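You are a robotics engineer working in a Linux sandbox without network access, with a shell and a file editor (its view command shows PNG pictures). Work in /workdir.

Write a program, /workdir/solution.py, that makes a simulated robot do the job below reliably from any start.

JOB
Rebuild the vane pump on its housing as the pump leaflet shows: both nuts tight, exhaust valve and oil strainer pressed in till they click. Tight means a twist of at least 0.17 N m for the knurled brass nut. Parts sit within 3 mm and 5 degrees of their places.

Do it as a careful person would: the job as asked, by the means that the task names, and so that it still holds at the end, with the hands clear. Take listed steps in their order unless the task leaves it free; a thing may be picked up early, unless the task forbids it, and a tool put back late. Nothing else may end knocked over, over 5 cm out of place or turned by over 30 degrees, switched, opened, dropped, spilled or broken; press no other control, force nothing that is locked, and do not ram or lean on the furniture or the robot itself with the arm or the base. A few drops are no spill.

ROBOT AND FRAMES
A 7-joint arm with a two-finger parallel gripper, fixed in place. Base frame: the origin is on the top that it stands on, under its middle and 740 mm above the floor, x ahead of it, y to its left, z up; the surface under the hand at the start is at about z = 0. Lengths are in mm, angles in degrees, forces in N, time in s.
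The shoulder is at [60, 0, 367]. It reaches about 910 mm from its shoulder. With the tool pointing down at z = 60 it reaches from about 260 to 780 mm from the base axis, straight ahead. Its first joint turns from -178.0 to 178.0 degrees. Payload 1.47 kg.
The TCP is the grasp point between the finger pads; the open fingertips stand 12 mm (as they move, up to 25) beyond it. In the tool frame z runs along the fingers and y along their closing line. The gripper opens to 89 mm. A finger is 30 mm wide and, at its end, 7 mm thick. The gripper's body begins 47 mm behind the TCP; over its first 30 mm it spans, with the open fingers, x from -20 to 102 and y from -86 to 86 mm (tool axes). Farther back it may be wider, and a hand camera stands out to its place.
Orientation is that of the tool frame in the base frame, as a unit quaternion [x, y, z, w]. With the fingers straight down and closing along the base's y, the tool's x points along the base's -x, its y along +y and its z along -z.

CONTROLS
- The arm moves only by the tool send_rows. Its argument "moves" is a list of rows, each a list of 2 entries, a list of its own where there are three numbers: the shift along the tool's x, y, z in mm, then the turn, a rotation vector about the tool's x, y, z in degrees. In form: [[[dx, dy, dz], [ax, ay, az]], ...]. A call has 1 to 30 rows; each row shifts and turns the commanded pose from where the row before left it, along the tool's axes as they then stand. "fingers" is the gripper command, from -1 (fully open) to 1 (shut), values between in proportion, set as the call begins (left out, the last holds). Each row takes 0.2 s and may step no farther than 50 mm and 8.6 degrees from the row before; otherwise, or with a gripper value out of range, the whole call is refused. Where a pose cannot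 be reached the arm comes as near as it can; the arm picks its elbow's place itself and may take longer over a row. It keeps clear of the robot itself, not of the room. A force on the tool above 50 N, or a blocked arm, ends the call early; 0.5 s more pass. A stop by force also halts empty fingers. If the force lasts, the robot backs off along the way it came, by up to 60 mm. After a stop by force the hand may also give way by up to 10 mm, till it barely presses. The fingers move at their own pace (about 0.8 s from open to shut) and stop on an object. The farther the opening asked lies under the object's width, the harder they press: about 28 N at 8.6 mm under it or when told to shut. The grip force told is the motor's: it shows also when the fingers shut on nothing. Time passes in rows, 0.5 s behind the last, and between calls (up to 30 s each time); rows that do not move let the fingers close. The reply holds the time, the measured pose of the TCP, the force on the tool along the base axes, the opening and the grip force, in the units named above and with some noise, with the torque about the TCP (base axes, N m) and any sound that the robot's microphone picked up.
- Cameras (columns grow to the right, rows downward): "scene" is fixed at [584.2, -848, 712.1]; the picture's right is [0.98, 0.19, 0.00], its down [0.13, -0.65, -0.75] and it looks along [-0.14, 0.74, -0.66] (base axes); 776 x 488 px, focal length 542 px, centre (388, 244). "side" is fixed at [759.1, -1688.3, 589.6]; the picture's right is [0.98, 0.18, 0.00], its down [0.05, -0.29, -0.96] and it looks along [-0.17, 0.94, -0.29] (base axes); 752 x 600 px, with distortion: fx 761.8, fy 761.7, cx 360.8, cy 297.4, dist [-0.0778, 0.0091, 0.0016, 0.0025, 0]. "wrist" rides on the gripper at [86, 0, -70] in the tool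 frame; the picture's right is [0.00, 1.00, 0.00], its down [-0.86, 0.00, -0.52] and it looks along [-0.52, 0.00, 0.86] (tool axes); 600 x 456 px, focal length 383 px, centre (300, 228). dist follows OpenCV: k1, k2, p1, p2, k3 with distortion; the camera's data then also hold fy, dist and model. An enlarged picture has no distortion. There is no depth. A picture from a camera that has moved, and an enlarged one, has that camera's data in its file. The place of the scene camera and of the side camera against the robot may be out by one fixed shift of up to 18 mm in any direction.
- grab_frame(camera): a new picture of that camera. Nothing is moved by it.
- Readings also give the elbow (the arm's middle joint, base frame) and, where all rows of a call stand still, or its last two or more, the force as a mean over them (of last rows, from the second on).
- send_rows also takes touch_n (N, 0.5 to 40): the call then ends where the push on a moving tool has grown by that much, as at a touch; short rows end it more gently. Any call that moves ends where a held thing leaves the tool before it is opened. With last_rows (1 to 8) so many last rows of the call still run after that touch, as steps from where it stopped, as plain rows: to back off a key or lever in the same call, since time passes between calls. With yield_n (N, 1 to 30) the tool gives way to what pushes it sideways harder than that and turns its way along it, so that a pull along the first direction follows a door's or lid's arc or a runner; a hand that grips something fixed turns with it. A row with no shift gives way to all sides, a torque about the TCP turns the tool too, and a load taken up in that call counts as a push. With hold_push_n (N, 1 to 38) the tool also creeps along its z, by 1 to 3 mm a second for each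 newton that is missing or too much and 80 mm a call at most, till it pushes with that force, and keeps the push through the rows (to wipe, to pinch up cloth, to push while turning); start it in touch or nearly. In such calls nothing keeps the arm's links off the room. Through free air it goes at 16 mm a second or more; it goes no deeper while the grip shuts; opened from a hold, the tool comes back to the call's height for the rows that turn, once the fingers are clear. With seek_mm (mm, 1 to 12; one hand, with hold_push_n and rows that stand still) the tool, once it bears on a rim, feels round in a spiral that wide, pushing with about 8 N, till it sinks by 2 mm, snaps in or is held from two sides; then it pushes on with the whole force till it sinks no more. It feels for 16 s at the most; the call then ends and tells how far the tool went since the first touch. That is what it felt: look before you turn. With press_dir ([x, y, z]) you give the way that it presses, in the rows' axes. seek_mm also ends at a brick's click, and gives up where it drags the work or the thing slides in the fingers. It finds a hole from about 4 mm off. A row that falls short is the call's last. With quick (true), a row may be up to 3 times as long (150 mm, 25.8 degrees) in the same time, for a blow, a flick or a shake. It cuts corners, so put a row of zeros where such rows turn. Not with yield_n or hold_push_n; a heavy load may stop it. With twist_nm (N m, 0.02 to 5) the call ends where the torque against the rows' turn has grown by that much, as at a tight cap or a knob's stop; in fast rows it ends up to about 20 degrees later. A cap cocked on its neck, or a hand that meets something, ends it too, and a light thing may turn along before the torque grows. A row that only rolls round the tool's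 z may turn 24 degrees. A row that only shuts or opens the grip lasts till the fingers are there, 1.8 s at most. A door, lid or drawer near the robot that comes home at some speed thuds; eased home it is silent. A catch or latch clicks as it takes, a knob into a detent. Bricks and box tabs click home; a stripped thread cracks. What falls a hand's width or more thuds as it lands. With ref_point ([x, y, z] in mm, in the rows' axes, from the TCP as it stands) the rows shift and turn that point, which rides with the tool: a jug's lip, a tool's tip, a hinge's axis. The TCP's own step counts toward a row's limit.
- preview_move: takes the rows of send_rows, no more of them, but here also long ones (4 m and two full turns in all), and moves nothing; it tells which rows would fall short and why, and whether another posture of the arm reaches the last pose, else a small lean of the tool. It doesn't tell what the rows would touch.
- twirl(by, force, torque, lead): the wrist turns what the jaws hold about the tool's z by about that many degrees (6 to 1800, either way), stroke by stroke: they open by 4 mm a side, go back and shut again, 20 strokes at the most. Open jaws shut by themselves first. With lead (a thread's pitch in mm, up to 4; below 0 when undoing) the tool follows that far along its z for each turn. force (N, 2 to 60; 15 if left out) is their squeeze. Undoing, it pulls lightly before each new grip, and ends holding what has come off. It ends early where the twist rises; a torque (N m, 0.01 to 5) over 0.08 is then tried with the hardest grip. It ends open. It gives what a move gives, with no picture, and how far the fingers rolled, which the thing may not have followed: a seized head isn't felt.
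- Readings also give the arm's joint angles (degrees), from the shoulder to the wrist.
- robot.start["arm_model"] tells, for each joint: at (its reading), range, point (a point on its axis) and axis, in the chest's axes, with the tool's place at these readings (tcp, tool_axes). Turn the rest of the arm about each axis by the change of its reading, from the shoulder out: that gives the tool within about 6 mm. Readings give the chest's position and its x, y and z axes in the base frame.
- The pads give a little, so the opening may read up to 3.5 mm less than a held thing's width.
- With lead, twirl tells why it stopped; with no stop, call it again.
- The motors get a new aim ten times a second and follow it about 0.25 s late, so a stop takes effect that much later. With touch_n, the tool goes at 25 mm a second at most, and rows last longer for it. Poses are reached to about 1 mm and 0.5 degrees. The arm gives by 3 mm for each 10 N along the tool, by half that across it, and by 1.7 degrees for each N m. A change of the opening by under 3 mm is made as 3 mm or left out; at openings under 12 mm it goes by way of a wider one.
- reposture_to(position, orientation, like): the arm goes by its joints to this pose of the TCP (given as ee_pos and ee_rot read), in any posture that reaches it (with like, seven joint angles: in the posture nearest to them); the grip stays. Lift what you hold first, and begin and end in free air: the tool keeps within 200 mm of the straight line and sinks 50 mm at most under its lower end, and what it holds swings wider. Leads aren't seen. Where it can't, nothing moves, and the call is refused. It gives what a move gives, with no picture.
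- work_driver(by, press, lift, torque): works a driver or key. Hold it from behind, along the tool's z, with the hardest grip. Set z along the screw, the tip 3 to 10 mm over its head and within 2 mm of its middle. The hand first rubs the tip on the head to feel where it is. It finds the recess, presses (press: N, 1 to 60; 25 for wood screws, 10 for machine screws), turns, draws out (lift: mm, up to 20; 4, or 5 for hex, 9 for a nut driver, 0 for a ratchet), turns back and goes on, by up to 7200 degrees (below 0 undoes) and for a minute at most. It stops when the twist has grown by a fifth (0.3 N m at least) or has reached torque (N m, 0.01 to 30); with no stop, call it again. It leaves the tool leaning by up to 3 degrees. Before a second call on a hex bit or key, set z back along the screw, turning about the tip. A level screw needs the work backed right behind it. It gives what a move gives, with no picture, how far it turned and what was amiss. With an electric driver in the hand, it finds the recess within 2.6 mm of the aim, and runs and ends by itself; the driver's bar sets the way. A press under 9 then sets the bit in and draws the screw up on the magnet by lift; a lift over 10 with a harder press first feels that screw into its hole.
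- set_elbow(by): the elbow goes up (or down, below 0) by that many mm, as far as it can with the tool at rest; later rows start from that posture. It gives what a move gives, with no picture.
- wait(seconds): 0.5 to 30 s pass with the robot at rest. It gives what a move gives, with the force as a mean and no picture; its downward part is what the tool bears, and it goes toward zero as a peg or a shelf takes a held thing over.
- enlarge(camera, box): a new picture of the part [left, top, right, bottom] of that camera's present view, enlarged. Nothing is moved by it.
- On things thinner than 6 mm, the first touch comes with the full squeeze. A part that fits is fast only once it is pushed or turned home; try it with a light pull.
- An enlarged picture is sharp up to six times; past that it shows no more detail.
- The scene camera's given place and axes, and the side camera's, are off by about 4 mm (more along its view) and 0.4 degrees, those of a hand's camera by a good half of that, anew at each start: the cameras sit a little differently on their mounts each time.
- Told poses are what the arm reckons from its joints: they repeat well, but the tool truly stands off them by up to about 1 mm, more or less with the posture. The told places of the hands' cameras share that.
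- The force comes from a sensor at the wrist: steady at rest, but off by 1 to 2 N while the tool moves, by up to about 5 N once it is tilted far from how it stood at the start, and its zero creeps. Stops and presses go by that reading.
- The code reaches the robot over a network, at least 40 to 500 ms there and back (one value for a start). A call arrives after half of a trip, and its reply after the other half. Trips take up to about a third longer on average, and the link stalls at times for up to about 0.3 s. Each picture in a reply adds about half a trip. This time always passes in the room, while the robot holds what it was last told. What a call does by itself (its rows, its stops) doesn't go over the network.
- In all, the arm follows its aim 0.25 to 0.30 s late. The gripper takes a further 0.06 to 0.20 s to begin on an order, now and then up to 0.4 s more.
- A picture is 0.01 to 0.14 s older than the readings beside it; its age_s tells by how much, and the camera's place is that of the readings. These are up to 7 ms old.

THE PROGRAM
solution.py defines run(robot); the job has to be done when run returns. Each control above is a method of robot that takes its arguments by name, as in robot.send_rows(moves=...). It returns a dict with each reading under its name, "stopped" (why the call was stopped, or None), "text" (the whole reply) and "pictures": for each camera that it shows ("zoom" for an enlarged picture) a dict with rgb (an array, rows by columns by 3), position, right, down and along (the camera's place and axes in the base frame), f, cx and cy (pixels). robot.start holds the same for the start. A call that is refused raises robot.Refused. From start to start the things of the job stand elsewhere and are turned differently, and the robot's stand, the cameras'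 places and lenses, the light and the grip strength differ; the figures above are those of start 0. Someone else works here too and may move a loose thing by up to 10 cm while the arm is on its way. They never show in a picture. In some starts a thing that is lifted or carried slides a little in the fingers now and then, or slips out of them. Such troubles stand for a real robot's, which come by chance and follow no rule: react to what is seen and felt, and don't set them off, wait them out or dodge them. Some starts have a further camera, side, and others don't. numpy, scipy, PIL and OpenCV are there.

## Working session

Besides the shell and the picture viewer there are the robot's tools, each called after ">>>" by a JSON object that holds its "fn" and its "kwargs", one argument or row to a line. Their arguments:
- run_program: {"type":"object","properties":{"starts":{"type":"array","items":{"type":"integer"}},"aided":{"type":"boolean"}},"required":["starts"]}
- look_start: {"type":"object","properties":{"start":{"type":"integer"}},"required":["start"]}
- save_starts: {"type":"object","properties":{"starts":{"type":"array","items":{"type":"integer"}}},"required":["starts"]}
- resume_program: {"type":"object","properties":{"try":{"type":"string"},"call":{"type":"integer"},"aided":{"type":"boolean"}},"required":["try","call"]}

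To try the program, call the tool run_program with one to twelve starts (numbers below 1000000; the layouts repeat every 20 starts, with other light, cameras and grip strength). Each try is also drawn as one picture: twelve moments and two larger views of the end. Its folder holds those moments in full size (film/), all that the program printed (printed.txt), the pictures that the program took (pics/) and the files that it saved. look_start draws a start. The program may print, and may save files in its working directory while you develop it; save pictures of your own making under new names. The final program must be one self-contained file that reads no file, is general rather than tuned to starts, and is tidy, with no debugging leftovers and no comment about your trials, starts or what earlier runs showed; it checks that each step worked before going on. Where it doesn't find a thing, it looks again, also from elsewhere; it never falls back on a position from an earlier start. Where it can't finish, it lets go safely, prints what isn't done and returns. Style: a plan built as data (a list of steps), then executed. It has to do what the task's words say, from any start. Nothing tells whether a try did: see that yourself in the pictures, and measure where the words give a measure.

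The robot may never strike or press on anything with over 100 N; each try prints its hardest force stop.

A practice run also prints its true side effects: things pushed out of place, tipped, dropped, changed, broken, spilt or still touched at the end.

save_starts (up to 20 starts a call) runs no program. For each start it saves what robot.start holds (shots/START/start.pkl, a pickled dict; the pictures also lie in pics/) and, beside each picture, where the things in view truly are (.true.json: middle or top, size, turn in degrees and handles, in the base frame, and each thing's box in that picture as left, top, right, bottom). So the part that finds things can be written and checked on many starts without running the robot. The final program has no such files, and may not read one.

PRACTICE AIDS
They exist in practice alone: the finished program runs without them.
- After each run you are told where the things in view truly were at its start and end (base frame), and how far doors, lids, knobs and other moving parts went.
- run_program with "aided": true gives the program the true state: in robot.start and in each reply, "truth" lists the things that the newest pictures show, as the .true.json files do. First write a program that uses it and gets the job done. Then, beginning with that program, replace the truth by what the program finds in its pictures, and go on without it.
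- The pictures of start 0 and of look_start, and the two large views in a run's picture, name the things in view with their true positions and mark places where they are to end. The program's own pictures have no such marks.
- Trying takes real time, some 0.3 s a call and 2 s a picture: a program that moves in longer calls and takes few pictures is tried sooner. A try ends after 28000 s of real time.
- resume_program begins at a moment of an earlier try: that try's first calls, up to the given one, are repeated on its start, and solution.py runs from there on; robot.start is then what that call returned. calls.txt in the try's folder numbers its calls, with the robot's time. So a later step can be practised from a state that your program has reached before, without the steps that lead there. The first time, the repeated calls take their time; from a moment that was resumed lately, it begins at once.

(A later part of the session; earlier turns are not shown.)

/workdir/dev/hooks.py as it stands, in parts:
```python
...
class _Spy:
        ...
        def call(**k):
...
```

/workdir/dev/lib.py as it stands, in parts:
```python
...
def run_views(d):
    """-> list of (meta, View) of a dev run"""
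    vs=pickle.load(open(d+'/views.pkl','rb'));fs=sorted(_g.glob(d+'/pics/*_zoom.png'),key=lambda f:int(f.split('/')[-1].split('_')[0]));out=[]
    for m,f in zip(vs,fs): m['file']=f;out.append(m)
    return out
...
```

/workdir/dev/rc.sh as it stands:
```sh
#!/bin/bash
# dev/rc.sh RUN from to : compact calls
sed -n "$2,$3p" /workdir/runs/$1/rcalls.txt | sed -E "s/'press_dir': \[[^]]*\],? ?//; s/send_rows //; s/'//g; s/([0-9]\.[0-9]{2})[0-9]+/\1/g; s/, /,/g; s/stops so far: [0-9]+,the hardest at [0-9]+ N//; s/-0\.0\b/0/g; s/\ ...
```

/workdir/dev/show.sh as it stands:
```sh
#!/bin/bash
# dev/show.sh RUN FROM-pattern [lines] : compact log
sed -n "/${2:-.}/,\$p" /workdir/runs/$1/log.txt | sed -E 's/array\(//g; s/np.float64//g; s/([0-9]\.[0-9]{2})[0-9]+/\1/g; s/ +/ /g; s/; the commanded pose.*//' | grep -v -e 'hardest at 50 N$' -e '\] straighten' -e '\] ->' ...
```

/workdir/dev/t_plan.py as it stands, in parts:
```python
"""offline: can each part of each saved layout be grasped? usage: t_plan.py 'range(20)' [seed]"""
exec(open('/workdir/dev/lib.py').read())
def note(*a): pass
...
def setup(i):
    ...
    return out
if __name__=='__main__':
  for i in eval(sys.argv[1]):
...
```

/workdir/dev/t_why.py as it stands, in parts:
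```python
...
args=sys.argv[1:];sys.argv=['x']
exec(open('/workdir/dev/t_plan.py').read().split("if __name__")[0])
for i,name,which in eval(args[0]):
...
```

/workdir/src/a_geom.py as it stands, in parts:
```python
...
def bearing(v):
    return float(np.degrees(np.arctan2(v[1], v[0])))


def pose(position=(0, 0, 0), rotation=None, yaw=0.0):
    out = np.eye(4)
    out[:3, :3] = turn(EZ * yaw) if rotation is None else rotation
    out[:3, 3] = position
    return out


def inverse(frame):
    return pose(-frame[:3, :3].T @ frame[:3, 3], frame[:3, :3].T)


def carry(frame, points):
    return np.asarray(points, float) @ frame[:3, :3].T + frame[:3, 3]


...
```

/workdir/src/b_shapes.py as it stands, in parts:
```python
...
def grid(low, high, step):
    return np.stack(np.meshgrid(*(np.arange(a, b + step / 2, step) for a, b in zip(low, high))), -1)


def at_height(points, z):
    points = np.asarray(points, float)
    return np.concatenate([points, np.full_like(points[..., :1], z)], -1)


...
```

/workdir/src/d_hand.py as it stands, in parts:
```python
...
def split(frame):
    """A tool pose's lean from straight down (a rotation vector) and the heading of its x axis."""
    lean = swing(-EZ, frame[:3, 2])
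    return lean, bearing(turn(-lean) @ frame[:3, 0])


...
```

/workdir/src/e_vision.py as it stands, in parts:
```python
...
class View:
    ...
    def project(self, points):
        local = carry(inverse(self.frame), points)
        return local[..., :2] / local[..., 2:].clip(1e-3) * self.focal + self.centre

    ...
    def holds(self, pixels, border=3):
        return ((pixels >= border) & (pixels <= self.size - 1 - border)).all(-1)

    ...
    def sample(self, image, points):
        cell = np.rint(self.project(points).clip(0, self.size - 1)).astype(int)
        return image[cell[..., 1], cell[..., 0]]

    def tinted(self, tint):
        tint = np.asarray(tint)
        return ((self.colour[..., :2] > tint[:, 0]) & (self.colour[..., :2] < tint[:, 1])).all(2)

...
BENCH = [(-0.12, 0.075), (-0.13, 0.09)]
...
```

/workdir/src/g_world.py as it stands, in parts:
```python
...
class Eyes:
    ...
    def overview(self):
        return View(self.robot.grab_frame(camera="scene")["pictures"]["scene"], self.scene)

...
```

View /workdir/v/m.png

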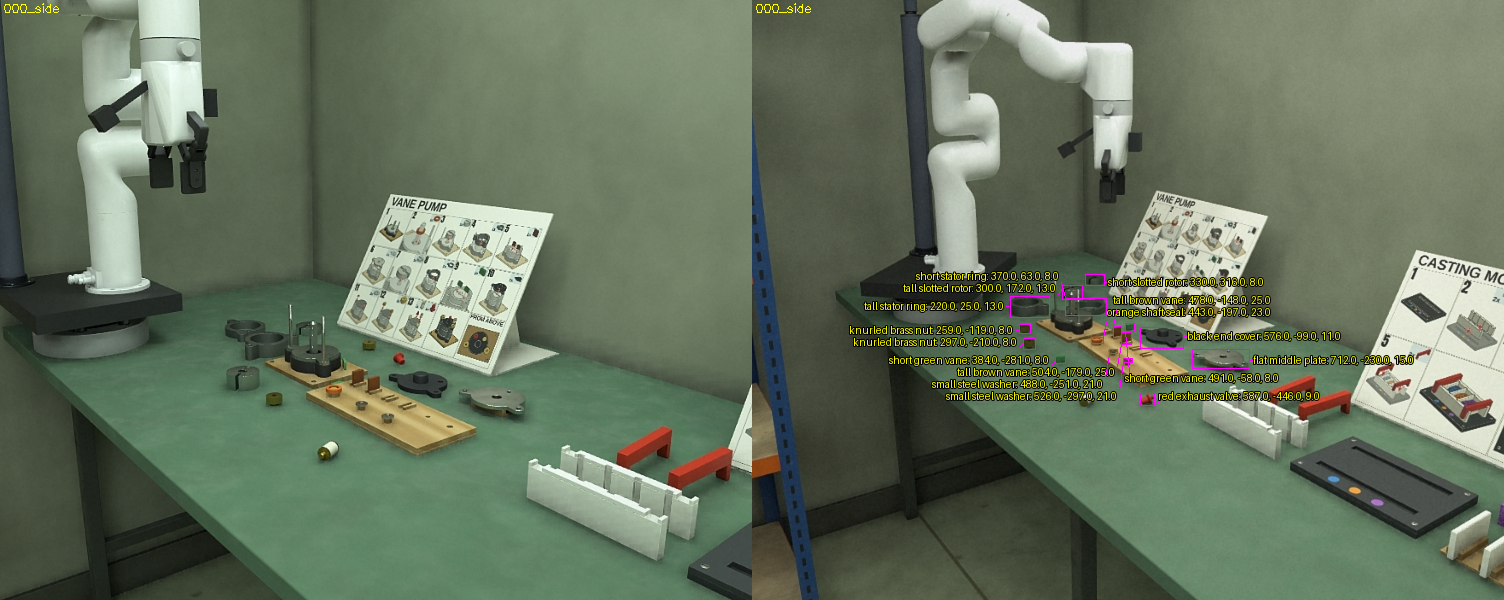

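```bash
cd /workdir && cat > /tmp/d.py <<'E'
import sys
sys.argv=['x']
exec(open('/workdir/dev/t_plan.py').read().split("if __name__")[0])
ims=[]
for i in range(20):
    f,plan=setup(i);b=f.bench;v=f.eyes.overview()
    P=pose(b.pump[:3,3],yaw=round(bearing(b.pump[:3,0])/45)*45)
    g=at_height(grid((-900,-500),(600,600),5.),0.)[::-1]
    im=cv2.remap(v.rgb[:,:,::-1].copy(),np.float32(v.project(carry(P,g))),None,1)
    bare=v.sample(cv2.medianBlur(np.uint8(v.tinted(BENCH)),3),carry(P,g))*v.holds(v.project(carry(P,g)));bare=ndimage.binary_opening(bare,iterations=2);l,_=ndimage.label(bare);bare=l==np.bincount(l[bare]).argmax()
    o=carry(inverse(P),(0,0,0));L=inverse(P)@b.leaflet
    print(i,round(bearing(b.pump[:3,0])),'base',o[:2].round(),'bench x',g[bare][:,0].min(),'y',g[bare][:,1].min(),g[bare][:,1].max(),'leaflet',L[:2,3].round(),round(bearing(L[:3,0])))
    cv2.circle(im,(int((o[0]+900)/5),int((600-o[1])/5)),3,(0,0,255),-1);cv2.putText(im,str(i),(5,215),0,.6,(0,255,255),1);ims.append(im)
cv2.imwrite('/workdir/v/m.png',np.vstack([np.hstack(ims[k:k+5]) for k in (0,5,15)]))
E
OMP_NUM_THREADS=1 python3 /tmp/d.py
```

```text
0 -44 base [-312. -197.] bench x -650.0 y -375.0 440.0 leaflet [ 32. 221.] -3
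1 -42 base [-364. -243.] bench x -650.0 y -380.0 435.0 leaflet [100. 217.] -2
2 3 base [-415. -247.] bench x -640.0 y -375.0 430.0 leaflet [-18. 215.] -1
3 -43 base [-365. -245.] bench x -650.0 y -375.0 435.0 leaflet [ -4. 219.] -1
4 -49 base [-363. -200.] bench x -645.0 y -375.0 435.0 leaflet [-49. 204.] -4
5 -50 base [-363. -249.] bench x -650.0 y -380.0 435.0 leaflet [-29. 210.] -2
6 -1 base [-319. -249.] bench x -645.0 y -375.0 430.0 leaflet [-24. 209.] -5
7 -89 base [-416. -202.] bench x -640.0 y -375.0 430.0 leaflet [ -3. 191.] 4
8 -1 base [-409. -246.] bench x -640.0 y -375.0 430.0 leaflet [-24. 215.] 3
9 -48 base [-372. -250.] bench x -625.0 y -370.0 420.0 leaflet [ 13. 206.] -1
10 -46 base [-362. -250.] bench x -650.0 y -375.0 430.0 leaflet [-13. 202.] 4
11 -1 base [-414. -250.] bench x -660.0 y -380.0 440.0 leaflet [ -6. 218.] 0
12 2 base [-411.  -99.] bench x -640.0 y -375.0 430.0 leaflet [-42. 221.] -1
13 -43 base [-365. -199.] bench x -595.0 y -375.0 435.0 leaflet [ -6. 212.] 0
14 -49 base [-360. -249.] bench x -645.0 y -380.0 435.0 leaflet [ -4. 210.] 2
15 -42 base [-363. -246.] bench x -635.0 y -375.0 430.0 leaflet [-26. 206.] 0
16 -49 base [-360. -245.] bench x -645.0 y -375.0 440.0 leaflet [ 64. 202.] 1
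17 -91 base [-408. -248.] bench x -655.0 y -380.0 440.0 leaflet [  3. 215.] 2
18 -48 base [-313. -201.] bench x -650.0 y -375.0 430.0 leaflet [ 30. 206.] -1
19 -90 base [-265. -250.] bench x -645.0 y -380.0 430.0 leaflet [-45. 212.] 1
```

View /workdir/v/m.png

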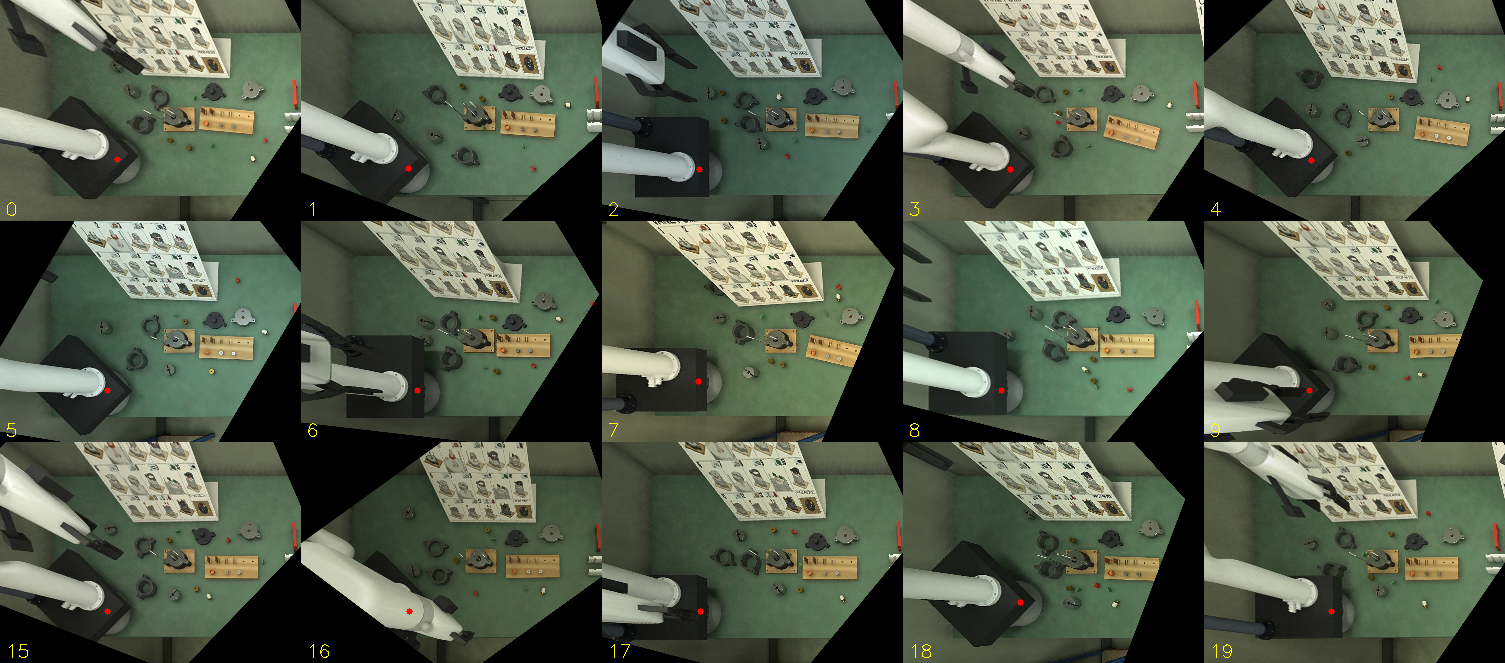

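```bash
cd /workdir
dev/show.sh 012_start23 '===== tall rotor' 34 | cut -c1-140; dev/rc.sh 012_start23 59 70
cat > dev/pic.py <<'E'
"""pic.py out cols RUN:call[,call..] ... : montage of the zoom pictures taken at these (log) calls"""
exec(open('/workdir/dev/lib.py').read())
ims=[]
for a in sys.argv[3:]:
    r,cs=a.split(':');vs={m['call']:m for m in run_views('/workdir/runs/'+r)}
    for c in cs.split(','):
        im=cv2.resize(cv2.imread(vs[int(c)]['file']),(500,380));cv2.putText(im,f'{r} {c}',(4,16),0,.5,(0,255,255),1);ims.append(im)
n=int(sys.argv[2]);ims+=[ims[0]*0]*(-len(ims)%n)
cv2.imwrite(sys.argv[1],np.vstack([np.hstack(ims[k:k+n]) for k in range(0,len(ims),n)]))
E
grep -h "saw brown" runs/012_start32/log.txt | cut -c1-100; python3 dev/pic.py v/m.png 3 012_start23:58,65,75 012_start32:149,156 012_start22:98
```

```text
[53 114s] ===== tall rotor
[54 117s] grasps 12 144 [74, 105, 91, 108, 113, 110]
[57 125s] grasp tall rotor 54 [ 0. 0. 13.97] pick 24.0 20.13 place 24.0 45.0
[58 125s] hover [180.74 72.02 12.91] 0.87
[61 132s] gripped 53.6 24.4 [-0.25 -0.7 1.89] err [ 0.17 -0.28 -0.13]
[65 139s] held [-0.53 0.11 -0.49] [-0. -0.03 0.19] 0.75
[65 139s] slid? [ 0.68 0.12 -1.66] [-0. -0.01 0.3 ] 0.88
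[65 139s] pump [-0.06 -0.09 -0.07] -0.05 0.82
[67 144s] lower [ 0.31 -0.49 56.4 ] [ 0.7 -0.2 -1.3] True
[68 152s] > send_rows the tool went since the first touch: [-2.6, -1.7, -50.1] | stops so far: 1, the hardest at 50 N | stopped in row 3: it
[68 152s] sought 6.06 [ 0.11 -0.07 0.45]
[69 169s] sought 5.29 [ 1.54 -0.9 3.51]
[70 186s] sought 4.19 [0.36 0.23 3.68]
[70 186s] TROUBLE the tall rotor does not go in
[72 191s] > grab_frame taken
[75 195s] held [-0.07 0.02 -0.04] [ 0. 0. -0.04] 0.13
[75 195s] slid? [3.84 0.02 2.68] [-0.01 -1.37 0.68] 0.99
[77 200s] lower [ 0.81 -0.51 2.01] [ 0.9 -0.2 -1.6] True
[82 206s] saw tall rotor [ 384.34 -288.51 12.91] 0 0.95
[82 206s] grasps 12 51 [4, 4, 4, 4, 7, 11]
[84 210s] grasp tall rotor 54 [ 0. 0. 13.97] pick 0.0 -34.26 place 0.0 -35.0
[85 210s] hover [ 383.85 -287.88 12.91] 0.88
[88 219s] gripped 54.0 26.0 [0.74 0.15 0.4 ] err [-0.25 -0.47 0.2 ]
[92 225s] held [-0.29 0.14 -0.33] [ 0. -0.01 0.31] 0.79
[92 225s] slid? [ 0.57 0.16 -1.05] [ 0. -0.46 0.51] 0.96
[92 225s] pump [-0.02 -0.02 0.08] -0.04 0.82
[94 230s] lower [ 0.39 -0.28 50.73] [ 0.4 -0.1 -3. ] True
[95 237s] > send_rows the tool went since the first touch: [-1.3, 0.1, -50.5] | stops so far: 1, the hardest at 50 N | stopped in row 3: it 
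[95 237s] sought 0.04 [-0.06 -0.01 -1.31]
[98 241s] pump [-0.26 -0.08 0.25] -0.04 0.77
[98 241s] inspect [ 0.38 0.14 0.09 0. 0. -0.01] 0.88 0.96
[98 241s] ===== tall ring
[99 244s] grasps 12 31 [32, 33, 33, 31, 32, 32]
[102 252s] grasp tall ring 81.6 [0. 0. 5.87] pick 8.0 -160.29 place 8.0 -45.0
59 {rows: 5,sum: [9.7,-0.9,22.2,0,0,-0.2]} [185.2,73.9,54.8] [0,-0.8,1.5] [0.14,-0.08,-0.05] 64.4 0.1 [4.2,7.7,21.1,171.2,-2,25.5,7.4] 
60 {touch_n: 4,rows: 11,sum: [8.3,0.2,18.7,0.1,0,0]} [185.5,73.4,34.3] [-0.3,-0.8,1.5] [0.14,-0.12,-0.03] 64.4 0.1 [6.4,15.2,15.8,169.8,-8.9,19.8,11.3] 
61 {fingers: 0.01,rows: 4,sum: [0,0,0,0,0,0]} [185.4,73.4,34.3] [-0.1,-0.1,1.5] [0.12,-0.07,-0.04] 53.6 24.4 [6.4,15.2,15.8,169.8,-8.9,19.8,11.3] 
62 {rows: 8,sum: [-18.3,0,-41.1,0,0,0]} [185.2,73.2,79.6] [-0.3,-1,-2.4] [0.17,-0.13,-0.05] 53.6 24.4 [3.1,-2,25.2,172.5,7.6,33.3,0.5] 
63 preview_move {rows: 20,sum: [120.8,245.5,-36,-9.1,0,-23.1]} every row is in reach
64 {rows: 18,sum: [80.6,245.5,-126.4,-9.1,0,-23.1]} [435.2,-73.7,167.6] [0.6,-0.5,-2.2] [0.14,0.01,-0.05] 53.6 24.8 [-13.7,11.1,11.4,131.7,-23.5,56.6,-30.7] 
65 enlarge {camera: wrist,box: [70,59,530,408]} 
66 {rows: 6,sum: [16.7,0,37,0,0,-0.2]} [434.4,-73.5,126.4] [0.8,-0.5,-2.1] [0.15,0.04,-0.05] 53.6 24.3 [-13.1,16.8,10.4,132.4,-26.9,50.9,-27.5] 
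67 {touch_n: 3.5,rows: 29,sum: [24.9,0.7,54.9,0,0,0]} [435.7,-74.1,124.7] [0.7,-0.2,-1.3] [0.14,0.04,-0.06] 53.6 25 [-13.1,17.3,10.3,132.1,-27,50.8,-27.4]  | stopped in row 6: TOUCH
68 {hold_push_n: 6,seek_mm: 2.5,rows: 3,sum: [0,0,0,0,0,0]} [433.6,-75.3,74.4] [0.1,-0.4,-0.7] [0.11,0,-0.04] 53.6 24.7 [-12.1,24.9,8,131.7,-31.1,44.1,-23.2] the tool went since the first touch: [-2.6,-1.7,-50.1] |  | stopped in r
69 {hold_push_n: 6,seek_mm: 2.5,rows: 3,sum: [0,0,0,0,0,0]} [433.8,-76,73.7] [0.2,5,2.3] [0.1,0.02,-0.12] 53.6 24.7 [-12.1,24.8,7.6,132,-30.7,43.3,-24.2] the tool went since the first touch: [-0.3,-0.7,-0.7] | 
70 {hold_push_n: 6,seek_mm: 4,rows: 3,sum: [0,0,0,0,0,0]} [433.1,-75.5,72.6] [1,-0.6,4] [0.01,0.06,-0.09] 53.6 24.2 [-11.7,24.6,7.3,132.7,-31.9,42.4,-26.1] the tool went since the first touch: [-0.6,0.6,-0.9] | 
[19 25s]   saw brown vane [595.61  76.47  24.65] 0 0.93
[19 25s]   saw brown vane [634.77  67.07  24.65] 0 0.92
[33 62s]   saw brown vane [636.06  69.72  22.  ] 2 0.83
[33 62s]   saw brown vane [596.07  76.4   24.65] 0 0.78
[36 68s]   saw brown vane [638.26  70.25  22.  ] 2 0.99
[36 68s]   saw brown vane [598.98  79.93  22.  ] 2 0.98
[62 134s]   saw brown vane [1087.51  259.49   12.65] 0 0.72
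[62 134s]   saw brown vane [1041.75  165.63   12.65] 0 0.63
```

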